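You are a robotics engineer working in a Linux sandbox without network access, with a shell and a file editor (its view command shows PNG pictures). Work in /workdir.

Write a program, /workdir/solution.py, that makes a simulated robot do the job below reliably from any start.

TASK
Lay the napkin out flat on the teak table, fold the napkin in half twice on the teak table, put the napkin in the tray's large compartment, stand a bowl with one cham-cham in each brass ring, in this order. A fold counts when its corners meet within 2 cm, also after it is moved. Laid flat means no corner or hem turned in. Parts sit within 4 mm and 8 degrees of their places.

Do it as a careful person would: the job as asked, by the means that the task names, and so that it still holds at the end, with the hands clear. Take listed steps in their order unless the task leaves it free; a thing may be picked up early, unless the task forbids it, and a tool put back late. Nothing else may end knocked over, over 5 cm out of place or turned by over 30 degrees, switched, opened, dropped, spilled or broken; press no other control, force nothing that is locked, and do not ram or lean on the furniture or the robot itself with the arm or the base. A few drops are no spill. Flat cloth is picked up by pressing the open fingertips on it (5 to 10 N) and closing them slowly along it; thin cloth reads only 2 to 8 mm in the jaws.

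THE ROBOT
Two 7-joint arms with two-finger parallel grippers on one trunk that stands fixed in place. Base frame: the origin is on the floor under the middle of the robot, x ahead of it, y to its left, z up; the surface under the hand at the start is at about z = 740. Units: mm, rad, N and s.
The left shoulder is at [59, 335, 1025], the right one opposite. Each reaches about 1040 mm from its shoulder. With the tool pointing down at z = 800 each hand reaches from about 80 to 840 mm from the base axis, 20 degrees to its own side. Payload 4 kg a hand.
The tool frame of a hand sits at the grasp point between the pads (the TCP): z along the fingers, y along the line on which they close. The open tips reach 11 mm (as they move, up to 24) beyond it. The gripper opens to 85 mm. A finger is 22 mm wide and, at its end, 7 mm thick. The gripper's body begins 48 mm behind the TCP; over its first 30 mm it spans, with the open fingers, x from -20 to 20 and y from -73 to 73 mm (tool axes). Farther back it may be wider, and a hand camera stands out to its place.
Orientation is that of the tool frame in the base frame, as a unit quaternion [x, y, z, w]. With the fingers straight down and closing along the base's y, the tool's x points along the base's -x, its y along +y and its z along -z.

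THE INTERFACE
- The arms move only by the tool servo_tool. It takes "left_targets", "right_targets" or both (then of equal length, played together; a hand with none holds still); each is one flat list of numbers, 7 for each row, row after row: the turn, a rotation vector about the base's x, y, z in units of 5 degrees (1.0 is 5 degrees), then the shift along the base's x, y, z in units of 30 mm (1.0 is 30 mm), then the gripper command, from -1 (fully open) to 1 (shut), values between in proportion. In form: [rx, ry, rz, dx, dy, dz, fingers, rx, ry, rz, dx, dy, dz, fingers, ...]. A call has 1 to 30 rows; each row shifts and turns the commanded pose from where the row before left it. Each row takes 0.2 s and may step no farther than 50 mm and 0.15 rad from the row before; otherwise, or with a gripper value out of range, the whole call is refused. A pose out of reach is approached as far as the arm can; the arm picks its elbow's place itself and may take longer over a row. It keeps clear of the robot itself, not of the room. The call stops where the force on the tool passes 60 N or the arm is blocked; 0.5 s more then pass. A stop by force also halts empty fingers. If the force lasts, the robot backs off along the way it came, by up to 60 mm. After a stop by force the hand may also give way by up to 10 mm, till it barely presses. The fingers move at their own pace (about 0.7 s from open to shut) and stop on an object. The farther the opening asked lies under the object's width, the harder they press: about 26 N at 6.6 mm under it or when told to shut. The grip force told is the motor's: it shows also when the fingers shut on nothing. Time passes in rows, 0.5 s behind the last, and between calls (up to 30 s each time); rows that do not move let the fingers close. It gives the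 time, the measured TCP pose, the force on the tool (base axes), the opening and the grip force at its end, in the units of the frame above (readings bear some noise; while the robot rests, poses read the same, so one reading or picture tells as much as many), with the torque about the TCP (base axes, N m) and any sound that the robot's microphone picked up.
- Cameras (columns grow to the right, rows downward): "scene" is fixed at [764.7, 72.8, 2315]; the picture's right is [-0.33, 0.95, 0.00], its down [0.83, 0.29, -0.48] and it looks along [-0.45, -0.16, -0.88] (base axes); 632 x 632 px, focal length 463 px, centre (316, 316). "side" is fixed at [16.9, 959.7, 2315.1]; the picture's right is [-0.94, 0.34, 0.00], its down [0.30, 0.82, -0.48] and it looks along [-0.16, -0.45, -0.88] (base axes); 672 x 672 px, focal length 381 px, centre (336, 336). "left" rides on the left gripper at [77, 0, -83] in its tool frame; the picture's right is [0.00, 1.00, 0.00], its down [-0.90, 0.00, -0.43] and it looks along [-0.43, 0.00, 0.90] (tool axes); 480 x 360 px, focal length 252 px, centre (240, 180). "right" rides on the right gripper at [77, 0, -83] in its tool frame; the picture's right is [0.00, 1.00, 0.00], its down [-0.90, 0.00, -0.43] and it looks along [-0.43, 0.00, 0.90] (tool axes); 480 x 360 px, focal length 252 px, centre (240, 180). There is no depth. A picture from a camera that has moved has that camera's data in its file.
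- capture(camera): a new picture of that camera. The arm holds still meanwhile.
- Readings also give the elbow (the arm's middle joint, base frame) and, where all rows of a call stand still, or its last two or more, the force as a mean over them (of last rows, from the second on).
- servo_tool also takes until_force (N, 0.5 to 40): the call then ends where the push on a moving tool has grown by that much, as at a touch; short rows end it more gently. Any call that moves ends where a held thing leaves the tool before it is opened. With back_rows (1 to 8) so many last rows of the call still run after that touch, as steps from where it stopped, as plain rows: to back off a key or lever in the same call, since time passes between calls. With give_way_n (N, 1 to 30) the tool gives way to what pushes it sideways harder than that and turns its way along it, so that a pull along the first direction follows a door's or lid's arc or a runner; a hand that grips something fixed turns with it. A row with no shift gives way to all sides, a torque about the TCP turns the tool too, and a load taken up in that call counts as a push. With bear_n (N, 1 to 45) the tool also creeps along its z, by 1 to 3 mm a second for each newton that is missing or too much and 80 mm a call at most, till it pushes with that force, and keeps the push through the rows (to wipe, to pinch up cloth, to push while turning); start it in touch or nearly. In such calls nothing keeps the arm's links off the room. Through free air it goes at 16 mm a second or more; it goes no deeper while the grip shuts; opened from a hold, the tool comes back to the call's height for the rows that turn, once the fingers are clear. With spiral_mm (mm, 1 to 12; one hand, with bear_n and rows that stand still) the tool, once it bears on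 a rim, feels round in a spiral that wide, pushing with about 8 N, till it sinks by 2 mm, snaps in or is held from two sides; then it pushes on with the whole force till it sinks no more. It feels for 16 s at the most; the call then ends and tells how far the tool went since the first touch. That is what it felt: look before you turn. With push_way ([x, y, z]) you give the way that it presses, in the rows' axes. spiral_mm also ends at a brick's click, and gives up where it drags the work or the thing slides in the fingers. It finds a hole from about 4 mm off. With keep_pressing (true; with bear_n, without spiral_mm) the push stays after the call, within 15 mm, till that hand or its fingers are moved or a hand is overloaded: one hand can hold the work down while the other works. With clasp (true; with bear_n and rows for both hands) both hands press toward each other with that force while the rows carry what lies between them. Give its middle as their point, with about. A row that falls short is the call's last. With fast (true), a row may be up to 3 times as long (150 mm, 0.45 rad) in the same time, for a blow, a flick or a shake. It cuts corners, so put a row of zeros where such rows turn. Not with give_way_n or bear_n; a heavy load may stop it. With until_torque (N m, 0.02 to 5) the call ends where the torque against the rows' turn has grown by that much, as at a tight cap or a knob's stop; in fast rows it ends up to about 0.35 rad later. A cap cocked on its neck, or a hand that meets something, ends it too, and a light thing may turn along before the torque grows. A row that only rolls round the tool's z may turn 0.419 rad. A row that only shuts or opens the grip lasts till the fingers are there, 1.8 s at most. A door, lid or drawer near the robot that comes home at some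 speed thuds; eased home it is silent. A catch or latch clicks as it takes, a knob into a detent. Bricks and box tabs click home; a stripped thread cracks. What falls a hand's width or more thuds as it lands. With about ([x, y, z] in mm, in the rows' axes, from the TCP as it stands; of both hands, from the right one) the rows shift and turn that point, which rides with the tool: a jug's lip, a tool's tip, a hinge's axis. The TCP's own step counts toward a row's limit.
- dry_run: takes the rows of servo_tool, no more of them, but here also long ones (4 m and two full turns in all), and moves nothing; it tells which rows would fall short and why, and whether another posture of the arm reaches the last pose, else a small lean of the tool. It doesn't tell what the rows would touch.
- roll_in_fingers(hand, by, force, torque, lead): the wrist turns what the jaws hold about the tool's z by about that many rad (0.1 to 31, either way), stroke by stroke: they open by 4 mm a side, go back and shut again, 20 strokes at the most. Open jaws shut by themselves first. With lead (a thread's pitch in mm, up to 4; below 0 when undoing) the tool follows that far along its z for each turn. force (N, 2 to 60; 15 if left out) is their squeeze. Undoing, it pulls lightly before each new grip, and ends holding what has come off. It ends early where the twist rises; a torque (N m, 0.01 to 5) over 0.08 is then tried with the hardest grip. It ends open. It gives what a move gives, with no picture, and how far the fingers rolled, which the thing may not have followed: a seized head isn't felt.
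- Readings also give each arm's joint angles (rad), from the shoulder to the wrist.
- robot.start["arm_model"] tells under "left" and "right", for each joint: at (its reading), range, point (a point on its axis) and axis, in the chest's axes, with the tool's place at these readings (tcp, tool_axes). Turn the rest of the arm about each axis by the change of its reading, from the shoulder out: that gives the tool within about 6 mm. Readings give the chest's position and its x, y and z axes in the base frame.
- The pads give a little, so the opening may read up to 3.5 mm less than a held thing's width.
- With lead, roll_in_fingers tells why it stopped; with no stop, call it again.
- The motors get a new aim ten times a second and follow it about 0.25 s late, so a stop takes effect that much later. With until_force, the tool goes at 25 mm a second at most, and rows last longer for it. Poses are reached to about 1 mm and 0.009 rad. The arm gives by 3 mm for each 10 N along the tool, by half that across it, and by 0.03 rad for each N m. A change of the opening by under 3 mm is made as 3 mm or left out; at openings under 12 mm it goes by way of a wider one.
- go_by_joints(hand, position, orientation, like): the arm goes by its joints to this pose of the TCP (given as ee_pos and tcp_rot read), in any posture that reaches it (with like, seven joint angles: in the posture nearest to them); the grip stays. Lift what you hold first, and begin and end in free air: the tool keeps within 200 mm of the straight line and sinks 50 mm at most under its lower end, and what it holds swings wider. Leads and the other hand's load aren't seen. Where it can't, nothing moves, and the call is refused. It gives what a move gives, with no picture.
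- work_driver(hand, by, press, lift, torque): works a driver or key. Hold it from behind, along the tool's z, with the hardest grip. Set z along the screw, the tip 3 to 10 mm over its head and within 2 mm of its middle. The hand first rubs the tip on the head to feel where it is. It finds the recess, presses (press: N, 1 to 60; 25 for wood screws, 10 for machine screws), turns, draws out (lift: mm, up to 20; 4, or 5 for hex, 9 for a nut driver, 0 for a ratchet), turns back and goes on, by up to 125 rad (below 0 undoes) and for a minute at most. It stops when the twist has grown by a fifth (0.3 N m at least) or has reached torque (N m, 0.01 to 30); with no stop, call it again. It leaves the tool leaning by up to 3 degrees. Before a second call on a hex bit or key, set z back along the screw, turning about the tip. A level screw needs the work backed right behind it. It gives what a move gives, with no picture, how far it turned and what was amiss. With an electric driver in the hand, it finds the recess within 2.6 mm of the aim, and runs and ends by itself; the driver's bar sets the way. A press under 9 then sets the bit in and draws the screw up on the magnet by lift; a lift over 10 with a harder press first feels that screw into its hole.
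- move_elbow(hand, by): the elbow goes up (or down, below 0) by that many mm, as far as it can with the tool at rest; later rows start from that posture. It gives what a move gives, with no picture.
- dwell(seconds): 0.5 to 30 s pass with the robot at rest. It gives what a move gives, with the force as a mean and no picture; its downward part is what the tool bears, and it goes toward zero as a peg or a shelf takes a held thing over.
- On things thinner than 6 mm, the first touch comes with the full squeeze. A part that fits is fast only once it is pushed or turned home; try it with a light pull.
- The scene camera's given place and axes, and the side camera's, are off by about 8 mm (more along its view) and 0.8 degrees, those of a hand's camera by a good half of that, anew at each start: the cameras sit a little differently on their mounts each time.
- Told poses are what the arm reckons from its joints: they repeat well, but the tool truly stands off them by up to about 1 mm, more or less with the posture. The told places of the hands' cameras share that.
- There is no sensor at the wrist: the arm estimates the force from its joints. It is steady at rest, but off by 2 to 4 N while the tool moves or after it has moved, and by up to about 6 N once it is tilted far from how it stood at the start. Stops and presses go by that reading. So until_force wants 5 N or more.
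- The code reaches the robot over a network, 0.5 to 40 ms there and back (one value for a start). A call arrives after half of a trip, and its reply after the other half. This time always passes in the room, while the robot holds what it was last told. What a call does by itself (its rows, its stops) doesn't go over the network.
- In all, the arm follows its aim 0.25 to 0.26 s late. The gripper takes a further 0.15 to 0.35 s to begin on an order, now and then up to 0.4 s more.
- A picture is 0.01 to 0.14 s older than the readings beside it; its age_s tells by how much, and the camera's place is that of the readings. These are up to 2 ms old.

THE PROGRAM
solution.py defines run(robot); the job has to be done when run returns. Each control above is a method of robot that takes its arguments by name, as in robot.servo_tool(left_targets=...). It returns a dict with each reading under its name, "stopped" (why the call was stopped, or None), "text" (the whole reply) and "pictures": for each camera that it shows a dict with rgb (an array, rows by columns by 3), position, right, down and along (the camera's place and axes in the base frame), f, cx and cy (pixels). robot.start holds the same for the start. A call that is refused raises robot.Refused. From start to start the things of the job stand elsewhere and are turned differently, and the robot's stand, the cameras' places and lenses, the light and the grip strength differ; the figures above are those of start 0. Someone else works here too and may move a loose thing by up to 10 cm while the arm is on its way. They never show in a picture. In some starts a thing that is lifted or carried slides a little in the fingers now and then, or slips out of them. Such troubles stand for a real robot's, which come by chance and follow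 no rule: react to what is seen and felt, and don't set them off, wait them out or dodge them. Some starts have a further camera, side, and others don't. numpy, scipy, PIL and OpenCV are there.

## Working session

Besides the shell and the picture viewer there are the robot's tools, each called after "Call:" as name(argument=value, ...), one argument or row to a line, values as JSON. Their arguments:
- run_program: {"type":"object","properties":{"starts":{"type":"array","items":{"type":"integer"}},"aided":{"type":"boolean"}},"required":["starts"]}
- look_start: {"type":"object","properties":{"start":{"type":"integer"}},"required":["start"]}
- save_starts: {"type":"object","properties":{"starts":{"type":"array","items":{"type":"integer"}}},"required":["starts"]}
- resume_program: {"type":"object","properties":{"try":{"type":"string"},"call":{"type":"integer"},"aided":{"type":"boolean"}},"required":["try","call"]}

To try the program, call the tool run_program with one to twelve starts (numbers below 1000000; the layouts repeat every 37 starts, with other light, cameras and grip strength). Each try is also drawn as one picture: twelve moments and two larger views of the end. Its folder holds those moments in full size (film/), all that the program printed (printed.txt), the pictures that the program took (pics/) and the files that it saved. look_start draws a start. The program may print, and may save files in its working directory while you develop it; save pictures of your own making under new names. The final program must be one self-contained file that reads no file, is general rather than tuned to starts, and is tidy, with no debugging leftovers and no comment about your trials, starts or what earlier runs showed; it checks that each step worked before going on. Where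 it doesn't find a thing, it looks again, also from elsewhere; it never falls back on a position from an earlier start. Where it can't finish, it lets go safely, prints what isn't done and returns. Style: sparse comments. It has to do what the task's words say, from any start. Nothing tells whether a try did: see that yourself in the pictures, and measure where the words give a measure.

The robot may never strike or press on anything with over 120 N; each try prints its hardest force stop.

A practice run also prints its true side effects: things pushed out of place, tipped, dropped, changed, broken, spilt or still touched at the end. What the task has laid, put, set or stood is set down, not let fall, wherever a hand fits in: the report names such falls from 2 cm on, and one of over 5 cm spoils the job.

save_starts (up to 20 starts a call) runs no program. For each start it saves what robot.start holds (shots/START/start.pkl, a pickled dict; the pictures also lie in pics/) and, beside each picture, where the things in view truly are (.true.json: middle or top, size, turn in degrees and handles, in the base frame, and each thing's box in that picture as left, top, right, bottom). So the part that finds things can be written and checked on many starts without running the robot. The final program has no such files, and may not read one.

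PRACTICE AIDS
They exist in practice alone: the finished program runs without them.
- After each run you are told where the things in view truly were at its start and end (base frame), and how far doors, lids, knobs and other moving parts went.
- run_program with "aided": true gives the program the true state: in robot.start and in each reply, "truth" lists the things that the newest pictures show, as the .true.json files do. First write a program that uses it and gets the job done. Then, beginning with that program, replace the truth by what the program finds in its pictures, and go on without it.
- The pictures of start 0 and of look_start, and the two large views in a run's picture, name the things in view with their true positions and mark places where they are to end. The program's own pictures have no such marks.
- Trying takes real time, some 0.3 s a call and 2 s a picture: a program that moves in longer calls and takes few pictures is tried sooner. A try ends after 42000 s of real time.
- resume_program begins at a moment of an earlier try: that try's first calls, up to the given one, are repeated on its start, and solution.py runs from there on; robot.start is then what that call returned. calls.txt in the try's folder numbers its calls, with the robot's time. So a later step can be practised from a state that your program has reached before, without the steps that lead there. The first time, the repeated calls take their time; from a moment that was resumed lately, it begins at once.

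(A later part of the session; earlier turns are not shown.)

View /workdir/dev/t.png

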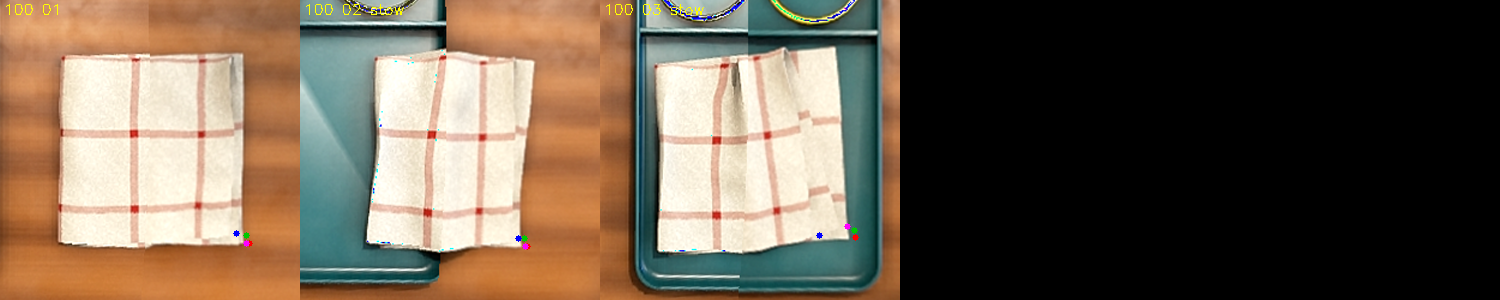

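```bash
cd /workdir; wc -l dev/p*.py; ls dev
```

```text
   455 dev/p1.py
   392 dev/p1_065.py
   417 dev/p1_071.py
   421 dev/p1_076.py
   433 dev/p1_085.py
   430 dev/p1_089.py
   436 dev/p1_100.py
   443 dev/p1_106.py
   443 dev/p1_111.py
   451 dev/p1_115.py
   359 dev/p1n.py
   189 dev/p2.py
   186 dev/p2_111.py
   365 dev/p3.py
   628 dev/p4.py
   293 dev/p4_020.py
   310 dev/p4_028.py
   382 dev/p4_033.py
   403 dev/p4_047.py
   427 dev/p4_048.py
   431 dev/p4_058.py
   447 dev/p4_065.py
   478 dev/p4_071.py
   517 dev/p4_076.py
   514 dev/p4_085.py
   526 dev/p4_089.py
   546 dev/p4_093.py
   548 dev/p4_095.py
   577 dev/p4_100.py
   578 dev/p4_106.py
   581 dev/p4_111.py
   620 dev/p4_115.py
    13 dev/pv.py
 14239 total
b.sh
ba.pkl
ba.py
base0.py
base1.py
base2.py
c.py
caps.py
cl.py
e1.py
e10.py
e11.py
e2.py
e3.py
e4.py
e5.py
e6.py
e7.py
e8.py
e9.py
emb.py
f2.py
f3.py
f4.py
fc.py
final.sh
final_112.py
keys0.py
m0.png
m20.png
mk.sh
mont.py
n.png
off
off.py
p1.py
p1_065.py
p1_071.py
p1_076.py
p1_085.py
p1_089.py
p1_100.py
p1_106.py
p1_111.py
p1_115.py
p1n.py
p2.py
p2_111.py
p3.py
p4.py
p4_020.py
p4_028.py
p4_033.py
p4_047.py
p4_048.py
p4_058.py
p4_065.py
p4_071.py
p4_076.py
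p4_085.py
p4_089.py
p4_093.py
p4_095.py
p4_100.py
p4_106.py
p4_111.py
p4_115.py
pv.py
q.pkl
q.py
q2.py
r.sh
res.sh
rt.py
rv.py
s1.py
st.py
states.py
states_076.py
sub.py
sum.py
sv.py
t.png
t1.png
t1.py
t10.py
t11.py
t12.py
t13.py
t14.py
t15.py
t16.py
t17.py
t18.py
t19.py
t2.png
t2.py
t20.py
t21.py
t22.py
t23.py
t24.py
t25.py
t26.py
t27.py
t28.py
t29.py
t3.py
t30.py
t4.py
t5.py
t6.py
t7.py
t8.py
t9.py
tail.py
tile.py
tr.py
ts1.png
ts2.png
ty.py
vt.py
x1.py
x10.py
x11.py
x12.py
x13.py
x14.py
x15.py
x16.py
x17.py
x18.py
x19.py
x2.py
x20.py
x21.py
x22.py
x23.py
x24.py
x25.py
x26.py
x27.py
x28.py
x29.py
x3.py
x30.py
x31.py
x32.py
x33.py
x34.py
x35.py
x36.py
x37.py
x38.py
x39.py
x4.py
x40.py
x41.py
x42.py
x43.py
x44.py
x45.py
x46.py
x47.py
x48.py
x49.py
x5.py
x50.py
x51.py
x52.py
x53.py
x6.py
x7.py
x8.py
x9.py
xc.py
xd.py
xf.py
z.py
zc.py
```

```bash
cd /workdir/dev; cat p4.py
```

```text
# ---------------------------------------------------------------- the napkin

def raised(poses, by, width=None, **pace):
    return dict({hand: changed(p, z=p[2] + by, width=width) for hand, p in poses.items()}, **pace)


def lowest(p):
    """The pose, raised so that the lowest edge of the fingertips is at its height."""
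    tilt = abs(tool_frame(p)[1].as_matrix()[2, :2])
    return changed(p, z=p[2] + tilt @ (FINGER / 2, p[6] / 2 + 7))


def upright(hand, p):
    """The pose, leaning further only so that neither fingertip rises above the other."""
    return lowest(leaned(hand, p, way(p[3]), 2 * max(0, int(20 - norm(p[4:6]) / 2))))


def first_possible(plan, options):
    for option in options[:-1]:
        with contextlib.suppress(Trouble):
            return plan(*option)
    return plan(*options[-1])


class Hold:
    """The hands that hold the napkin, moved as one."""

    def __init__(self, grips):
        self.centre = np.mean([p[:2] for p in grips.values()], 0)
        self.grips = {hand: changed(p, -self.centre) for hand, p in grips.items()}

    def but(self, wider=0.0, turn=0.0, splay=0.0, lean=(0, 0)):
        """The same hold, with the hands farther apart, turned, leaning toward their own sides, or leaning alike."""
        spin = np.array([way(turn), way(turn + 90)])
        return Hold({hand: pose((p[:2] + wider * unit(p[:2])) @ spin, 0, p[3] + turn, 0, p[4:6] @ spin - (0, SIDE[hand] * splay) + lean)
                     for hand, p in self.grips.items()})

    def at(self, xy, height, width=0, step=30):
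        leg = {'step': step}
        for hand, p in self.grips.items():
            p = changed(p, xy, CLOTH + height, width)
            p[3] = nearest(yaws(hand, p, p[3], 5), p[3])
            leg[hand] = lowest(leaned(hand, p))
            if height < 10:
                with contextlib.suppress(Trouble):
                    leg[hand] = upright(hand, p)
        return leg

    def laying(self, end, ahead, hanging, brush, low):
        """Legs that brush the hanging edge along the table, so that it trails, and lay the rest after it."""
        curve = ((0.85, hanging - 20), (0.62, 0.72 * hanging), (0.42, 0.54 * hanging), (0.26, 0.33 * hanging), (0.15, 0.15 * hanging))
        return [self.at(end - (0.85 * hanging + 15 + brush) * ahead, hanging + 14),
                *(self.at(end - (left * hanging + 15) * ahead, height, step=22) for left, height in curve),
                self.at(end - 15 * ahead, low, step=14), self.at(end, low, step=9)]

    def tipping(self, end, ahead):
        """Legs that let a crease go and tip it over."""
        return [dict(self.at(end + 12 * ahead, 13, 24), rows=2), {}, {}, self.at(end + 43 * ahead, 14, 24, step=12),
                self.at(end + 43 * ahead, 60, 24)]

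    def creasing(self, end, ahead):
        """Legs that press a tipped crease down."""
        return [self.at(end + 6 * ahead, 40), {}, {}, self.at(end + 6 * ahead, 20, step=10), self.at(end + 16 * ahead, 1, step=6),
                {'rows': 4}, self.at(end + 16 * ahead, 50, step=20)]

    def ploughing(self, pin, ahead, clearances, opening=OPEN):
        """Poses in which one fingertip stays on a spot while the other moves ahead, a little above the cloth."""
        widths = np.linspace(14, opening, int(opening / 4.7) - 2)
        leans = np.degrees(np.arcsin(np.interp(widths, (14, 45, OPEN), clearances) / (widths + 7)))
        legs = [self.but(lean=lean * ahead).at(pin + width / 2 * ahead, 2, width) for width, lean in zip(widths, leans)]
        return [{hand: leg[hand] for hand in self.grips} for leg in legs]

    def releasing(self, end, ahead, drag):
        """Legs that set the pinches down, draw the corners out of them, and slide on until the cloth behind is smooth."""
        wide = self.but(wider=26)
        return [self.at(end, -1.5, step=7), {}, *(self.but(wider=width / 2).at(end, -1.5, width) for width in range(7, 43, 7)), {}, {},
                wide.at(end, -1.5, 42, step=4), wide.at(end + drag * ahead, -1.5, 42, step=8), {}, wide.at(end + drag * ahead, 60, 42)]


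def by_corners(half, hands=HANDS):
    return Hold({hand: pose((0, half * SIDE[hand]), 0, 180 * SIDE[hand], 0) for hand in hands})


class Folder:
    """Spreads, folds and stows the napkin."""

    def __init__(self, scene, server):
        self.scene, self.arms, self.server = scene, scene.arms, server
        self.pushed = self.pulls = self.straight = self.misses = self.eared = self.refolds = 0
        self.folded, self.stroked, self.axes = False, False, np.eye(2)

    @property
    def front(self):
        """Where the near hem of the flat napkin is to lie."""
        return max(self.scene.table[0, 0] + 35, min(300, self.scene.table[1, 0] - 470))

    def room(self, centre, radius):
        """How wide a lane a dish leaves for the napkin beside the tray."""
        beside = self.front - 40 - radius < centre[0] < self.front + NAPKIN + 60 + radius
        return centre[1] - radius - self.scene.tray[1, 1] if beside else np.inf

    @property
    def lane(self):
        return self.scene.tray[1, 1] + min(LANE + 25, *(self.room(*dish) for dish in self.scene.dishes())) / 2

    @property
    def middle(self):
        return np.array([self.front + NAPKIN / 2, self.lane])

    @property
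    def compartment(self):
        low, high = self.scene.tray
        return np.array([high[0] - (high[1] - low[1]) / 2, (low[1] + high[1]) / 2])

    @property
    def rim(self):
        """The middle of the large compartment's rim on the lane's side."""
        return np.array([self.compartment[0], self.scene.tray[1, 1]])

    def clear_lane(self):
        """Tells whether anything had to be moved."""
        scene, moved = self.scene, False
        for index, bowl in enumerate(scene.bowls):
            if self.room(bowl, BOWL_RADIUS) < LANE - 12:
                hand = nearer_hand(bowl + (0, 200))
                spot = scene.free_spot(bowl, [hand], bowl, scene.tray[1, 1] + LANE + 15 + BOWL_RADIUS)
                self.server.move_bowl(hand, index, spot)
                moved = True
        by = min(LANE - self.room(scene.plate, PLATE_RADIUS), 40 - self.pushed)
        if by > 12:
            self.server.push_plate(by)
            self.pushed, moved = self.pushed + by, True
        return moved

    def grip(self, hand, spot, yaw, width, lean=(0, 0)):
        """A pose with both fingertips on the cloth, clear of the dishes and the tray's walls."""
        tips = [spot + side * (width / 2 + 4) * way(yaw + 90) for side in (1, -1)]
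        if not all(self.scene.free(tip, 11) for tip in tips) or not any(abs(turn - yaw) < 1 for turn in yaws(hand, spot, yaw, 360)):
            raise Trouble('the fingers have no room')
        p = pose(spot, CLOTH + self.scene.floor(spot) - TABLE, yaw, width, lean)
        return upright(hand, p) if width else lowest(leaned(hand, p, most=30))

    def hover(self, grips, splay=0):
        self.arms.travel({hand: leaned(hand, changed(grip, z=CLEAR) - (0, 0, 0, 0, 0, SIDE[hand] * splay, 0)) for hand, grip in grips.items()})

    def below(self, hand, grip):
        return Plan([self.arms.look(hand, past_fingers=True)], CLOTH, grip, 120, 0.5)

    def centred(self, hand, grip):
        """The grip, shifted so that the stripe below the hand runs midway between the fingers."""
        return changed(grip, self.below(hand, grip).stripe(grip[:2], way(grip[3] + 90)) - grip[:2])

    def inset(self, hand, grip, *insets):
        """The grip, shifted so that it lies by these vectors inside the edges that its own camera sees."""
        plan = self.below(hand, grip)
        return changed(grip, sum(plan.edge(grip[:2] - inset, unit(inset)) + inset - grip[:2] for inset in insets))

    def press(self, grips, force):
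        """Sets the fingertips on the cloth; gives the poses at which they bear with this force."""
        arms = self.arms
        pressed = {hand: changed(grip, z=grip[2] - 0.33 * force) for hand, grip in grips.items()}
        arms.move(raised(pressed, 28), rest=2)
        unloaded = {hand: arms.force(hand)[2] for hand in grips}
        arms.move(raised(pressed, 6, step=12), pressed, rest=2)
        for hand in grips:
            missing = force - (arms.force(hand)[2] - unloaded[hand])
            pressed[hand] = changed(pressed[hand], z=pressed[hand][2] - np.clip(0.3 * missing, -4, 2) * (abs(missing) > 2))
        return pressed

    def pinch(self, grips, still=None, slant=0, lift=25):
        """Presses the open fingertips on the cloth and closes them along it. Still tells on which side a tip stays put."""
        arms, pressed = self.arms, self.press(grips, PRESS)
        opening = max(grip[6] for grip in grips.values())
        legs = [{hand: changed(p, done * opening / 2 * still[hand] if still else 0, width=(1 - done) * opening)
                 for hand, p in pressed.items()} for done in np.linspace(0, 1, int(opening / 6.5) + 1)]
        arms.move(*legs, rest=2)
        for eased in (0, 1, 2):
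            if max(arms.width(hand) for hand in grips) > 3.2:
                arms.move(raised(legs[-1], eased), rest=2)
        lifts = [{hand: changed(p, by * slant, p[2] + by) for hand, p in legs[-1].items()} for by in (8, lift)]
        with contextlib.suppress(Trouble):
            arms.move(dict(lifts[0], step=9), rest=1)
        self.check_hold(grips)
        arms.move(dict(lifts[1], step=10))

    def check_hold(self, hands):
        if min(map(self.arms.width, hands)) < 1.0:
            raise Trouble('the fingers do not hold the cloth')

    def hems(self, cloth):
        """Pairs of tips for the two hands, those most like the ends of the near hem first. With each goes 1, or -1 for a far hem."""
        pairs = []
        for (first, second), near in itertools.product(itertools.permutations(cloth.corners, 2), (1, -1)):
            chord, arc = first.place - second.place, near * (second.index - first.index) % len(cloth.outline)
            if 110 < norm(chord) < NAPKIN + 25 and chord[1] > 0.2 * norm(chord) and arc < 0.55 * len(cloth.outline):
                cost = abs(arc - NAPKIN) / 150 + 0.8 * (1 - unit(chord)[1]) + 0.001 * (first.place + second.place)[0] - 0.25 * near
                pairs.append((cost - first.likeness - second.likeness, {'left': first, 'right': second}, near))
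        return [pair[1:] for pair in sorted(pairs, key=lambda pair: pair[0])]

    def corner_grip(self, hand, tip, yaw, near=1):
        """A pinch that closes along the hem from this tip toward the other hand."""
        side = heading(tip.inward) + 45 * SIDE[hand] * near
        spot = tip.place + 14 * way(side) + FIRST_STRIPE * way(side - 90 * SIDE[hand] * near)
        return self.grip(hand, spot + np.clip(0.4 * (70 - tip.angle), 0, 14) * tip.inward, yaw, PINCH)

    def corner_grips(self, tips, near=1):
        """Pinches for two tips, or None where the hands cannot make them."""
        square = heading(tips['left'].place - tips['right'].place) - 90
        askew = {hand: wrapped(heading(near * tip.inward) + 45 * SIDE[hand] * near - square) for hand, tip in tips.items()}
        for most in (40, 25):
            with contextlib.suppress(Trouble):
                grips = {hand: self.corner_grip(hand, tip, square + np.clip(askew[hand], -most, most) + 180 * SIDE[hand], near)
                         for hand, tip in tips.items()}
                if (max(map(abs, askew.values())) < most + 20 and gap_between(*grips.values()) > 30
                        and max(map(foremost, grips.values())) < self.arms.wall):
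                    return grips

    def pinch_corners(self, grips):
        self.hover(grips)
        self.pinch(grips, {hand: way(grip[3] + 90 * SIDE[hand]) for hand, grip in grips.items()})

    def pulling(self, tips):
        """Where shut fingers start and end that slide two tips apart, or None where the hands cannot do it."""
        scene, starts, ends = self.scene, {}, {}
        along = unit(unit(tips['left'].place - tips['right'].place) + (0, 0.5))
        half = (NAPKIN / 2 - 12) * along
        middle = (tips['left'].place + tips['right'].place) / 2 + 12 * left_of(along)
        middle = np.array([np.clip(middle[0], scene.table[0, 0] + 40 + abs(half[0]), self.front + 220),
                           np.clip(middle[1], self.lane - 145 + half[1], self.lane + 145 - half[1])])
        with contextlib.suppress(Trouble):
            for hand, tip in tips.items():
                spots = [tip.place + depth * tip.inward for depth in (14, 24, 34, 44)]
                spot = next((spot for spot in spots if scene.free(spot, 16)), spots[0])
                turn = wrapped(heading(along) - 90 - 45 * SIDE[hand] - heading(tip.inward))
                end = middle + SIDE[hand] * half + spot - spots[0]
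                yaw = nearest(yaws(hand, end, heading(tip.inward) + turn + 90, 180), 210 * SIDE[hand])
                starts[hand] = self.grip(hand, spot, nearest(yaws(hand, spot, yaw - turn, 5), yaw - turn), 0)
                ends[hand] = self.grip(hand, end, yaw, 0)
            if gap_between(*starts.values()) > 8:
                return starts, ends

    def pull_apart(self, starts, ends):
        self.hover(starts)
        pressed = self.press(starts, 6)
        ends = {hand: changed(ends[hand], z=ends[hand][2] + pressed[hand][2] - starts[hand][2]) for hand in HANDS}
        self.arms.move(pressed, dict(ends, step=9), {}, raised(ends, 30, step=15))

    def stretch(self, half, xy, height):
        """Takes the hands apart until the cloth between them is just taut."""
        pulls = []
        while half < NAPKIN / 2 - 8:
            half += 4
            self.arms.move(by_corners(half).at(xy, height))
            self.check_hold(HANDS)
            pulls.append((self.arms.force('right')[1] - self.arms.force('left')[1]) / 2)
            tension = pulls[-1] - min(2.2, np.median(pulls[:-1] or [2.2]))
            if tension > 2.3:
                return by_corners(half + (0.6 - tension) / 1.2)
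        return by_corners(half)

    def spreading(self, hold, turn, ahead, brush):
        """Legs that turn the hanging napkin and lay it out with its held hem leading."""
        end = self.middle + (NAPKIN / 2 - 34) * ahead
        start = end - (0.85 * HANGING + 15 + brush) * ahead
        if not max(self.scene.table[0, 0] + 15, 200) < start[0] < self.arms.wall - 120:
            raise Trouble('there is no room to spread the napkin')
        turned = [hold.but(turn=done * turn, splay=done * 14 * bool(turn)) for done in (0.33, 0.67, 1)]
        legs = [hold.at(self.middle + (k + 1) / 3 * (start - self.middle), NAPKIN + 10, step=22) for k, hold in enumerate(turned)]
        return [*legs, {'rows': 3}, *turned[-1].laying(end, ahead, HANGING, brush, 4), *turned[-1].releasing(end, ahead, 20)]

    def scraping(self, hold, hand):
        """Legs that draw the corner below this hand out over the tray's rim, which catches it where it is turned under."""
        rim = self.scene.tray[1] - (156 + 22 * SIDE[hand], 0)
        turned = [hold.but(turn=-90 * done, splay=14 * done) for done in (0.33, 0.67, 1)]
< truncated lines 277-374 >
...= all(tip.clean for tip in tips.values()) or chord > 296 and min(tip.square for tip in tips.values()) > 0.65
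                clean &= near > 0
                if ears and all(tip.open for tip in tips.values()):
                    self.pulls, self.eared = 0, self.eared + 1
                    if self.eared % 2 and near > 0:
                        return self.spread(grips, 0, near, nearer_hand(ears[0][0] - cloth.centre))
                    return self.turn_over(grips, near)
                self.pulls, self.straight = 0, self.straight + 1 if clean and self.straight < 2 else 0
                return self.spread(grips, 0 if self.straight else 90 * SIDE[max(HANDS, key=lambda hand: tips[hand].likeness)], near)
        self.pulls = 0
        self.toss(cloth)

    def attempt(self, step, cloth):
        """Takes a step, recovers if need be, and looks at what came of it."""
        try:
            step(cloth)
            self.misses = 0
        except Trouble as trouble:
            self.misses += 1
            recover(self, trouble)
        return self.scene.look_at_napkin()

    def lay_flat(self):
        self.scene.survey()
        cloth = self.scene.look_at_napkin(None if self.clear_lane() else self.scene.shots[-2:])
        for _ in range(22):
            off = cloth.centre - self.middle
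            if cloth.lies_flat() and off[0] < 50 and abs(off[1]) < 40 and abs(cloth.skew()) < 20 and self.misses < 3:
                return cloth
            cloth = self.attempt(self.open_up, cloth)
            if self.clear_lane():
                cloth = self.scene.look_at_napkin()
        raise Trouble('the napkin does not lie flat')

    def fold_first(self, cloth):
        """Lifts the napkin by its middle and lays the halves down together, so that the lower one stands out at the near end."""
        near_right, far_right, far_left, near_left = cloth.quadrangle()
        along, far = unit(far_right + far_left - near_right - near_left), nearer_hand(cloth.centre)
        spots = {OTHER[far]: (near_right + near_left) / 2 + 15 * along, far: (far_right + far_left) / 2 - 15 * along}
        grips = {hand: self.grip(hand, spot, heading(along) + 180 * SIDE[hand], PINCH) for hand, spot in spots.items()}
        self.hover(grips, splay=10)
        grips = {hand: self.centred(hand, grip) for hand, grip in grips.items()}
        hold, ahead = Hold(grips), way(-90 if cloth.shear() > 0 else 90)
        middle = np.array([max(self.front, 320) + NAPKIN / 2, self.rim[1] + 164])
        if abs(middle[1]) + 86 > 0.9 * (middle[0] - 140):
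            ahead = way(-90 * np.sign(middle[1]))
        end = middle + 86 * ahead
        splay = np.clip(abs(end[1]) / 20 - 4, 6, 11)
        apart = hold.but(splay=np.clip(max(abs(hold.centre[1]), abs(middle[1])) / 10, 12, 24))
        trailing = hold.but(turn=-heading(along), splay=splay, lean=-(splay + 10) * ahead)
        courses = [hold.laying(end - 4 * ahead, ahead, HALF_HANGING, 95, 3) for hold in (apart.but(turn=-heading(along)), trailing)]
        legs = [dict(first, **{hand: first[hand] + done * (last[hand] - first[hand]) for hand in HANDS})
                for first, last, done in zip(*courses, (0, 0, 0.4, 0.8, 1, 1, 1, 1))]
        self.pinch(grips, lift=12)
        self.folded, self.scene.napkin, self.axes = True, end - 60 * ahead, np.array([-ahead, way(0)])
        self.arms.move(apart.at(hold.centre, 35, step=12), apart.at(hold.centre, HALF_HANGING + 28, step=20),
                       raised({hand: legs[0][hand] for hand in HANDS}, 14, step=20), {'rows': 4}, *legs)
        self.arms.move(trailing.at(end, 12, step=6), *trailing.tipping(end, ahead))
        self.arms.move(*trailing.creasing(end, ahead))

    def landing(self, hold, end, along, sides):
        """The hold, its place and its way for laying the held end on the far end, as the hands' cameras see that now."""
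        shifts, aims = {}, hold.at(end, 8)
        for hand in HANDS:
            plan, hem = self.below(hand, aims[hand]), aims[hand][:2] + (PLEAT + 8) * along
            beside = hem - 24 * along - sides[hand]
            shifts[hand] = plan.edge(hem - 8 * along, -along, 28) - hem + plan.edge(beside, unit(sides[hand]), 28) - beside
        apart = norm(hold.grips['left'][:2] - hold.grips['right'][:2])
        turn = np.clip(0.6 * np.degrees((shifts['right'] - shifts['left']) @ along / apart), -6, 6)
        turned, hand = hold.but(turn=turn), nearer_hand(self.axes[0])
        end = end + shifts[hand] + (hold.grips[hand] - turned.grips[hand])[:2] + self.axes[0]
        return turned, end, way(heading(along) + turn)

    def fold_second(self, cloth):
        """Takes the near end by both layers and turns it over onto the far end."""
        near_right, far_right, far_left, near_left = cloth.quadrangle()
        along, half = unit(far_left + far_right - near_left - near_right), PLEAT / 2
        sides = {hand: -(25 * SIDE[hand] + 5 * self.axes[0, 1]) * left_of(along) for hand in HANDS}
        grips = {hand: self.grip(hand, corner + sides[hand] + (half + 2) * along, heading(along) + 270 * SIDE[hand], PLEAT, 5 * unit(sides[hand]))
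                 for hand, corner in zip(HANDS, (near_left, near_right))}
        self.hover(grips)
        grips = {hand: self.inset(hand, grip, sides[hand], (half + 2) * along) for hand, grip in grips.items()}
        hold, reach = Hold(grips), NAPKIN - 2 * PLEAT
        end = hold.centre + (half + reach) * along
        arc = [hold.at(end - left * reach * along, height, step=14) for left, height in ((0.79, 40), (0.65, 60), (0.48, 68), (0.3, 58))]
        self.pinch(grips, dict.fromkeys(HANDS, along), slant=0.5 * along)
        self.scene.napkin = cloth.centre + NAPKIN / 4 * along
        self.arms.move(*arc, rest=2)
        hold, end, along = self.landing(hold, end, along, sides)
        self.arms.move(hold.at(end - 17 * along, 38, step=14), hold.at(end - 5 * along, 18, step=10), hold.at(end, 7, step=8))
        self.let_pleats_go(hold, end, along)
        self.open_hems(hold, end, along)

    def open_hems(self, hold, end, along):
        for pin, clearances in ((-54, (1.5, 2, 4)), (-36, (1.5, 2.5, 8)), (-12, (2, 5, 8))):
            self.plough(hold.but(wider=8).ploughing(end + pin * along + 2 * self.axes[0], along, clearances))

    def let_pleats_go(self, hold, end, along):
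        self.arms.move(dict(hold.at(end, 7, 30), rows=2), {}, {}, hold.at(end, 29, 30, 8), hold.at(end + 45 * along, 29, 30, 9),
                       hold.at(end + 45 * along, 55, 30, 20))

    def plough(self, poses):
        """Strokes turned-in hems open while a fingertip of the same hand pins the cloth behind them."""
        self.arms.move(raised(poses[0], 50))
        pressed = self.press(poses[0], 8)
        poses = [{hand: changed(p, z=p[2] + pressed[hand][2] - poses[0][hand][2]) for hand, p in step.items()} for step in poses]
        self.arms.move(*poses, rest=2)
        with contextlib.suppress(Trouble):
            self.arms.move(raised(poses[-1], 40, step=20))

    def smooth(self, cloth):
        """Wipes the top layer from the crease toward its free corner, with a touch that is barely felt at first."""
        corners, self.axes = cloth.square(self.axes)
        (crease, across), stroke = self.axes, 26 if inside(self.scene.tray, cloth.centre) else 42
        spot = corners[1] - 38 * crease + 80 * across
        hand = min(HANDS, key=lambda hand: norm(spot - SHOULDER[hand][:2]))
        start = self.grip(hand, spot, nearest(yaws(hand, spot, heading(across), 180), 180 * SIDE[hand]), 0, -12 * across)
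        end = changed(start, stroke * across, z=start[2] + 0.8)
        self.hover({hand: start})
        self.arms.move(raised({hand: start}, 30), rest=2)
        self.arms.move(raised({hand: start}, 3, step=10), {}, {hand: end, 'step': 5}, raised({hand: end}, 30, step=15))

    def slide(self, cloth, place):
        """Turns and slides the folded napkin under two fingertips, until its second crease lies at this place and faces right."""
        corners, axes = cloth.square(self.axes)
        spot, end = corners[:2].mean(0) + 34 * axes[1], place + (0, 34)
        turn = wrapped(90 - heading(axes[1]))
        hand = min(HANDS, key=lambda hand: max(norm(place - SHOULDER[hand][:2]) for place in (spot, end)))
        yaw = nearest(yaws(hand, spot, heading(axes[1]), 180), {'left': 270, 'right': -90}[hand] - turn)
        start, stop = self.grip(hand, spot, yaw, 70), self.grip(hand, end, yaw + turn, 70)
        self.hover({hand: start})
        pressed = self.press({hand: start}, 5)[hand]
        path = [self.grip(hand, spot + done * (end - spot), yaw + done * turn, 70) for done in np.linspace(0, 1, 9)]
        self.scene.napkin, self.axes = end + (0, 45), axes @ [way(turn), way(turn + 90)]
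        self.arms.move(*({hand: changed(p, z=p[2] + pressed[2] - start[2]), 'step': 10} for p in path), rest=1)
        with contextlib.suppress(Trouble):
            self.arms.move(raised({hand: stop}, 30, step=15))

    def align(self, cloth):
        self.slide(cloth, self.rim + (0, 47))

    def make_room(self, cloth):
        self.slide(cloth, self.compartment - (0, 91))

    def centre(self, cloth):
        corners, axes = cloth.square(self.axes)
        self.slide(cloth, self.compartment - axes @ (corners.mean(0) - corners[:2].mean(0)) @ np.diag([np.sign(axes[0, 0]), 1]))

    def lift_over(self, cloth):
        """Lifts the second crease over the rim while the other hand slides the corners along, so that no layer is pulled."""
        arms, (corners, (crease, across)) = self.arms, cloth.square(self.axes)
        grip = self.grip('right', corners[:2].mean(0) + 10 * across, heading(across) - 270, 42, 4 * min(self.misses, 2) * across)
        spot = corners[2:].mean(0) + 30 * crease - 20 * across
        shifts = np.linspace((0, 0), (self.compartment[0] - grip[0], self.rim[1] + 40 - spot[1]), 6)
        pins = [self.grip('left', spot + shift, heading(across) + 180, 0, -12 * across) for shift in shifts]
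        self.hover({'right': grip, 'left': pins[0]})
        grip = self.inset('right', grip, 10 * across)
        sunk = self.press({'left': pins[0]}, 6)['left'][2] - pins[0][2]
        self.pinch({'right': grip}, {'right': across}, slant=0.15 * across)
        held, self.scene.napkin = changed(arms.pose['right'], 3 * across, CLOTH + 36), self.rim
        arms.move(*({'left': changed(pin, z=pin[2] + sunk), 'right': leaned('right', changed(held, shift)), 'step': 12}
                    for pin, shift in zip(pins, shifts)))
        hold, end = by_corners(0, ['right']), arms.pose['right'][:2] - (0, 3)
        arms.move(hold.at(end, 16, step=10), dict(hold.at(end, 16, 24), rows=2), {}, {}, hold.at(end - (0, 10), 20, 24, step=8),
                  hold.at(end - (0, 30), 24, 24, step=8), hold.at(end - (0, 30), 70, 24))
        with contextlib.suppress(Trouble):
            arms.move(raised({'left': pins[-1]}, 30))
        arms.move(raised({'left': pins[-1]}, 60), {'left': leaned('left', changed(pins[0], z=CLEAR))})

    def stow(self, cloth):
        """Takes the next step into the compartment."""
        beyond = self.rim[1] - cloth.square(self.axes)[0][:2, 1].mean()
        (self.make_room if beyond > 45 else self.lift_over if abs(beyond + 47) < 20 else self.align)(cloth)

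    def stowed(self, cloth):
        return cloth.quartered() and abs(cloth.outline - self.compartment).max() < 108

    def advance(self, step, cloth, before, after):
        """Repeats a step for as long as it leaves the napkin as it was."""
        for _ in range(4):
            cloth = self.attempt(step, cloth)
            if not after(cloth) and not before(cloth):
                cloth = self.scene.look_at_napkin(self.scene.look_pair(cloth.centre - (70, 0), 130, 400))
            if after(cloth):
                return cloth
            if not before(cloth):
                break
        raise Trouble('the napkin does not lie as it should')

    def tidy(self, cloth, least, times):
        """Smooths the top layer until it reaches the corners below. That shifts the whole napkin, too."""
        for done in range(times):
            if not cloth.quartered() or cloth.shortfall(self.axes)[1] < least + 1.5 * done:
                break
            if inside(self.scene.tray, cloth.centre) and cloth.outline[:, 1].max() > self.rim[1] - 17:
                cloth = self.attempt(self.make_room, cloth)
            cloth = self.attempt(self.smooth, cloth)
        return cloth

    def check_corners(self, apart):
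        """Has the napkin folded anew, as long as there are tries left for that."""
        if apart and self.refolds < TRIES - 2:
            self.refolds += 1
            raise Trouble('the corners of the napkin do not meet')
        return not apart

    def fold_and_stow(self):
        cloth = self.advance(self.fold_first, self.lay_flat(), Cloth.lies_flat, Cloth.halved)
        cloth = self.advance(self.fold_second, cloth, Cloth.halved, Cloth.quartered)
        self.scene.survey()
        cloth = self.attempt(self.align, self.scene.look_at_napkin(self.scene.shots[-2:]))
        cloth = self.tidy(cloth, 7, 3)
        meet = self.check_corners(max(cloth.shortfall(self.axes)) > 17)
        cloth = self.advance(self.stow, cloth, Cloth.draped, self.stowed)
        cloth = self.tidy(cloth, 11, 4)
        for _ in range(2):
            corners, axes = cloth.square(self.axes)
            if norm(corners.mean(0) - self.compartment) > 4 or abs(heading(axes[1]) - 90) > 5:
                cloth = self.attempt(self.centre, cloth)
        if not self.stowed(cloth):
            raise Trouble('the napkin does not lie in the compartment')
        if not self.check_corners(max(cloth.shortfall(self.axes)) > 21) or not meet:
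            print('Not done: the corners of the napkin may not meet')


def recover(folder, trouble):
    """Sets down what the hands hold and opens them."""
    print('Trying again:', trouble)
    arms = folder.arms
    for step in (folder.server.put_back, folder.let_go):
        with contextlib.suppress(Trouble):
            step()
    for hand in HANDS:
        with contextlib.suppress(Trouble):
            p = arms.pose[hand]
            if p[6] < OPEN:
                arms.move({hand: changed(p, z=p[2] + 3, width=min(OPEN, max(p[6], arms.width(hand) + 12, 34))), 'rows': 2}, rest=2)


def run(robot):
    scene = Scene(Arms(robot))
    server = Server(scene)
    folder = Folder(scene, server)
    for job, tries, name in ((folder.fold_and_stow, TRIES, 'the napkin is not folded twice and in the tray'),
                             (server.serve, 8, 'the bowls are not in the rings with a cham-cham each')):
        for _ in range(tries):
            try:
                job()
                break
            except Trouble as trouble:
                recover(folder, trouble)
        else:
            print('Not done:', name)
    with contextlib.suppress(Trouble):
        scene.arms.travel({})
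```

```bash
cd /workdir/dev; sed -n 275,378p p4.py
```

```text
        rim = self.scene.tray[1] - (156 + 22 * SIDE[hand], 0)
        turned = [hold.but(turn=-90 * done, splay=14 * done) for done in (0.33, 0.67, 1)]
        swing = [hold.at(self.middle + (k + 1) / 3 * (rim - (0, 115) - self.middle), NAPKIN + 10, step=22) for k, hold in enumerate(turned)]
        stroke = [turned[-1].at(rim + (0, ahead), HANGING - lower, step=20) for ahead, lower in ((-115, -14), (-40, 20), (50, 70), (200, 70))]
        return [*swing, *stroke, *(hold.at(self.middle, NAPKIN + 10, step=22) for hold in (*turned[::-1], hold))]

    def spread(self, grips, turn, near=1, tucked=None):
        """Hangs the napkin up by two tips and lays it out. Turned, it lies with a side hem toward the robot."""
        self.pinch_corners(grips)
        left, right = (self.arms.pose[hand][:2] for hand in HANDS)
        half, self.scene.napkin = np.clip(norm(left - right) / 2 - 6, 72, 93), self.middle
        self.arms.move(by_corners(half).at((0.35 * (left + right)[0] + 0.3 * self.middle[0], self.lane), 150),
                       by_corners(half).at(self.middle, NAPKIN + 20, step=36))
        hold = self.stretch(half, self.middle, NAPKIN + 20)
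        if tucked:
            with contextlib.suppress(Trouble):
                self.arms.move(*self.scraping(hold, tucked))
        ways = [(hold, side, -near * way(side), brush) for side in (turn, -turn) for brush in (170, 130, 90, 60)
                if brush <= {0: 170, -90: 130, 90: 90}[near * side]]
        self.arms.move(*first_possible(self.spreading, ways))

    def open_ear(self, fold, ahead, depth):
        """Strokes a corner open that is turned in on top."""
        pin, opening = fold - (depth + 24) * ahead, min(OPEN, 2 * depth + 38)
        while opening > 36 and not self.scene.free(pin + (opening + 4) * ahead, 12):
            opening -= 3
        hand = min(HANDS, key=lambda hand: norm(fold - SHOULDER[hand][:2]))
        hold = Hold({hand: pose((0, 0), 0, nearest(yaws(hand, pin, heading(ahead) + 90, 180), 180 * SIDE[hand]), 0)})
        poses = hold.ploughing(pin, ahead, (1.5, 2, 3), opening)
        self.hover(poses[0])
        self.plough(poses)

    def open_ears(self, cloth, ears):
        for fold, out in ears:
            self.open_ear(fold, unit(unit(out) + 0.8 * unit(fold - cloth.centre)), norm(out))

    def turn_over(self, grips, near):
        """Lays the napkin on its other face, where the corners that were turned under can be stroked open."""
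        self.spread(grips, 0, -near)
        for _ in range(2):
            cloth = self.scene.look_at_napkin()
            ears = [(fold, out) for fold, out in cloth.ears(0.75) if near * (fold - cloth.centre)[0] < 0]
            if not ears:
                return
            self.open_ears(cloth, ears)

    def toss(self, cloth):
        """Takes the napkin by its best tip and draws it out, so that it lies in a new way."""
        options = []
        for tip, hand in itertools.product(cloth.corners, HANDS):
            for yaw in yaws(hand, tip.place, heading(tip.inward) + 225 * SIDE[hand], 360):
                with contextlib.suppress(Trouble):
                    options.append((abs(abs(yaw) - 180) / 900 - tip.likeness - tip.pattern, {hand: self.corner_grip(hand, tip, yaw)}))
        options = [grips for _, grips in sorted(options, key=lambda option: option[0])]
        for hand, yaw in itertools.product(HANDS, (180, 90)):
            with contextlib.suppress(Trouble):
                options.append({hand: self.grip(hand, cloth.centre, yaw * SIDE[hand], PINCH)})
        if not options:
            raise Trouble('the napkin offers no place to pinch')
        grips = options[self.misses % len(options)]
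        self.pinch_corners(grips)
        self.draw_out(*grips)

    def draw_out(self, hand):
        """Drags the napkin aslant by one tip, so that a hem from it trails toward the other hand."""
        hold, ahead = by_corners(0, [hand]), way(180 - 38 * SIDE[hand])
        end = np.array([self.front + 40, self.lane + 105 * SIDE[hand]])
        self.scene.napkin = self.middle + (50, 0)
        self.arms.move({OTHER[hand]: aside(OTHER[hand]), hand: leaned(hand, changed(self.arms.pose[hand], z=CLOTH + 250))})
        self.arms.move(*first_possible(hold.laying, [(end, ahead, hanging, 60, 4) for hanging in (330, 250, 170)]), *hold.releasing(end, ahead, 10))

    def let_go(self):
        """Lays down cloth that is still held up."""
        arms = self.arms
        hands = [hand for hand, p in arms.pose.items() if p[6] < 1 and arms.width(hand) > 0.6 and p[2] > CLOTH + 40]
        if len(hands) == 1:
            self.draw_out(*hands)
        elif hands:
            self.scene.napkin = self.middle
            hold = Hold(arms.pose).but(splay=5)
            arms.move(hold.at(self.middle + (40, 0), arms.pose['left'][2] - CLOTH), hold.at(self.middle - (60, 0), 14))

    def open_up(self, cloth):
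        """Takes one step toward a flat napkin. A hem hangs straight below a true corner, and the next hang is by that hem."""
        stacked = self.folded and cloth.area < 0.33 * NAPKIN ** 2 and cloth.length() < 270
        ears, hems = cloth.ears(), self.hems(cloth)
        self.stroked = bool(ears) and not self.stroked
        if self.stroked:
            return self.open_ears(cloth, ears)
        if ears:
            hems.sort(key=lambda hem: not all(tip.open for tip in hem[0].values()))
        for tips, near in hems[self.misses:6] if self.misses < 3 and not stacked else ():
            grips, pull = self.corner_grips(tips, near), near > 0 and self.pulling(tips)
            chord = norm(tips['left'].place - tips['right'].place)
            heaped = cloth.area < 0.5 * NAPKIN ** 2 and chord < 280 and not self.folded
            if pull and self.pulls < (heaped if grips else 2 - self.folded):
                self.pulls += 1
                return self.pull_apart(*pull)
            if grips:
                clean = all(tip.clean for tip in tips.values()) or chord > 296 and min(tip.square for tip in tips.values()) > 0.65
                clean &= near > 0
                if ears and all(tip.open for tip in tips.values()):
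                    self.pulls, self.eared = 0, self.eared + 1
                    if self.eared % 2 and near > 0:
```

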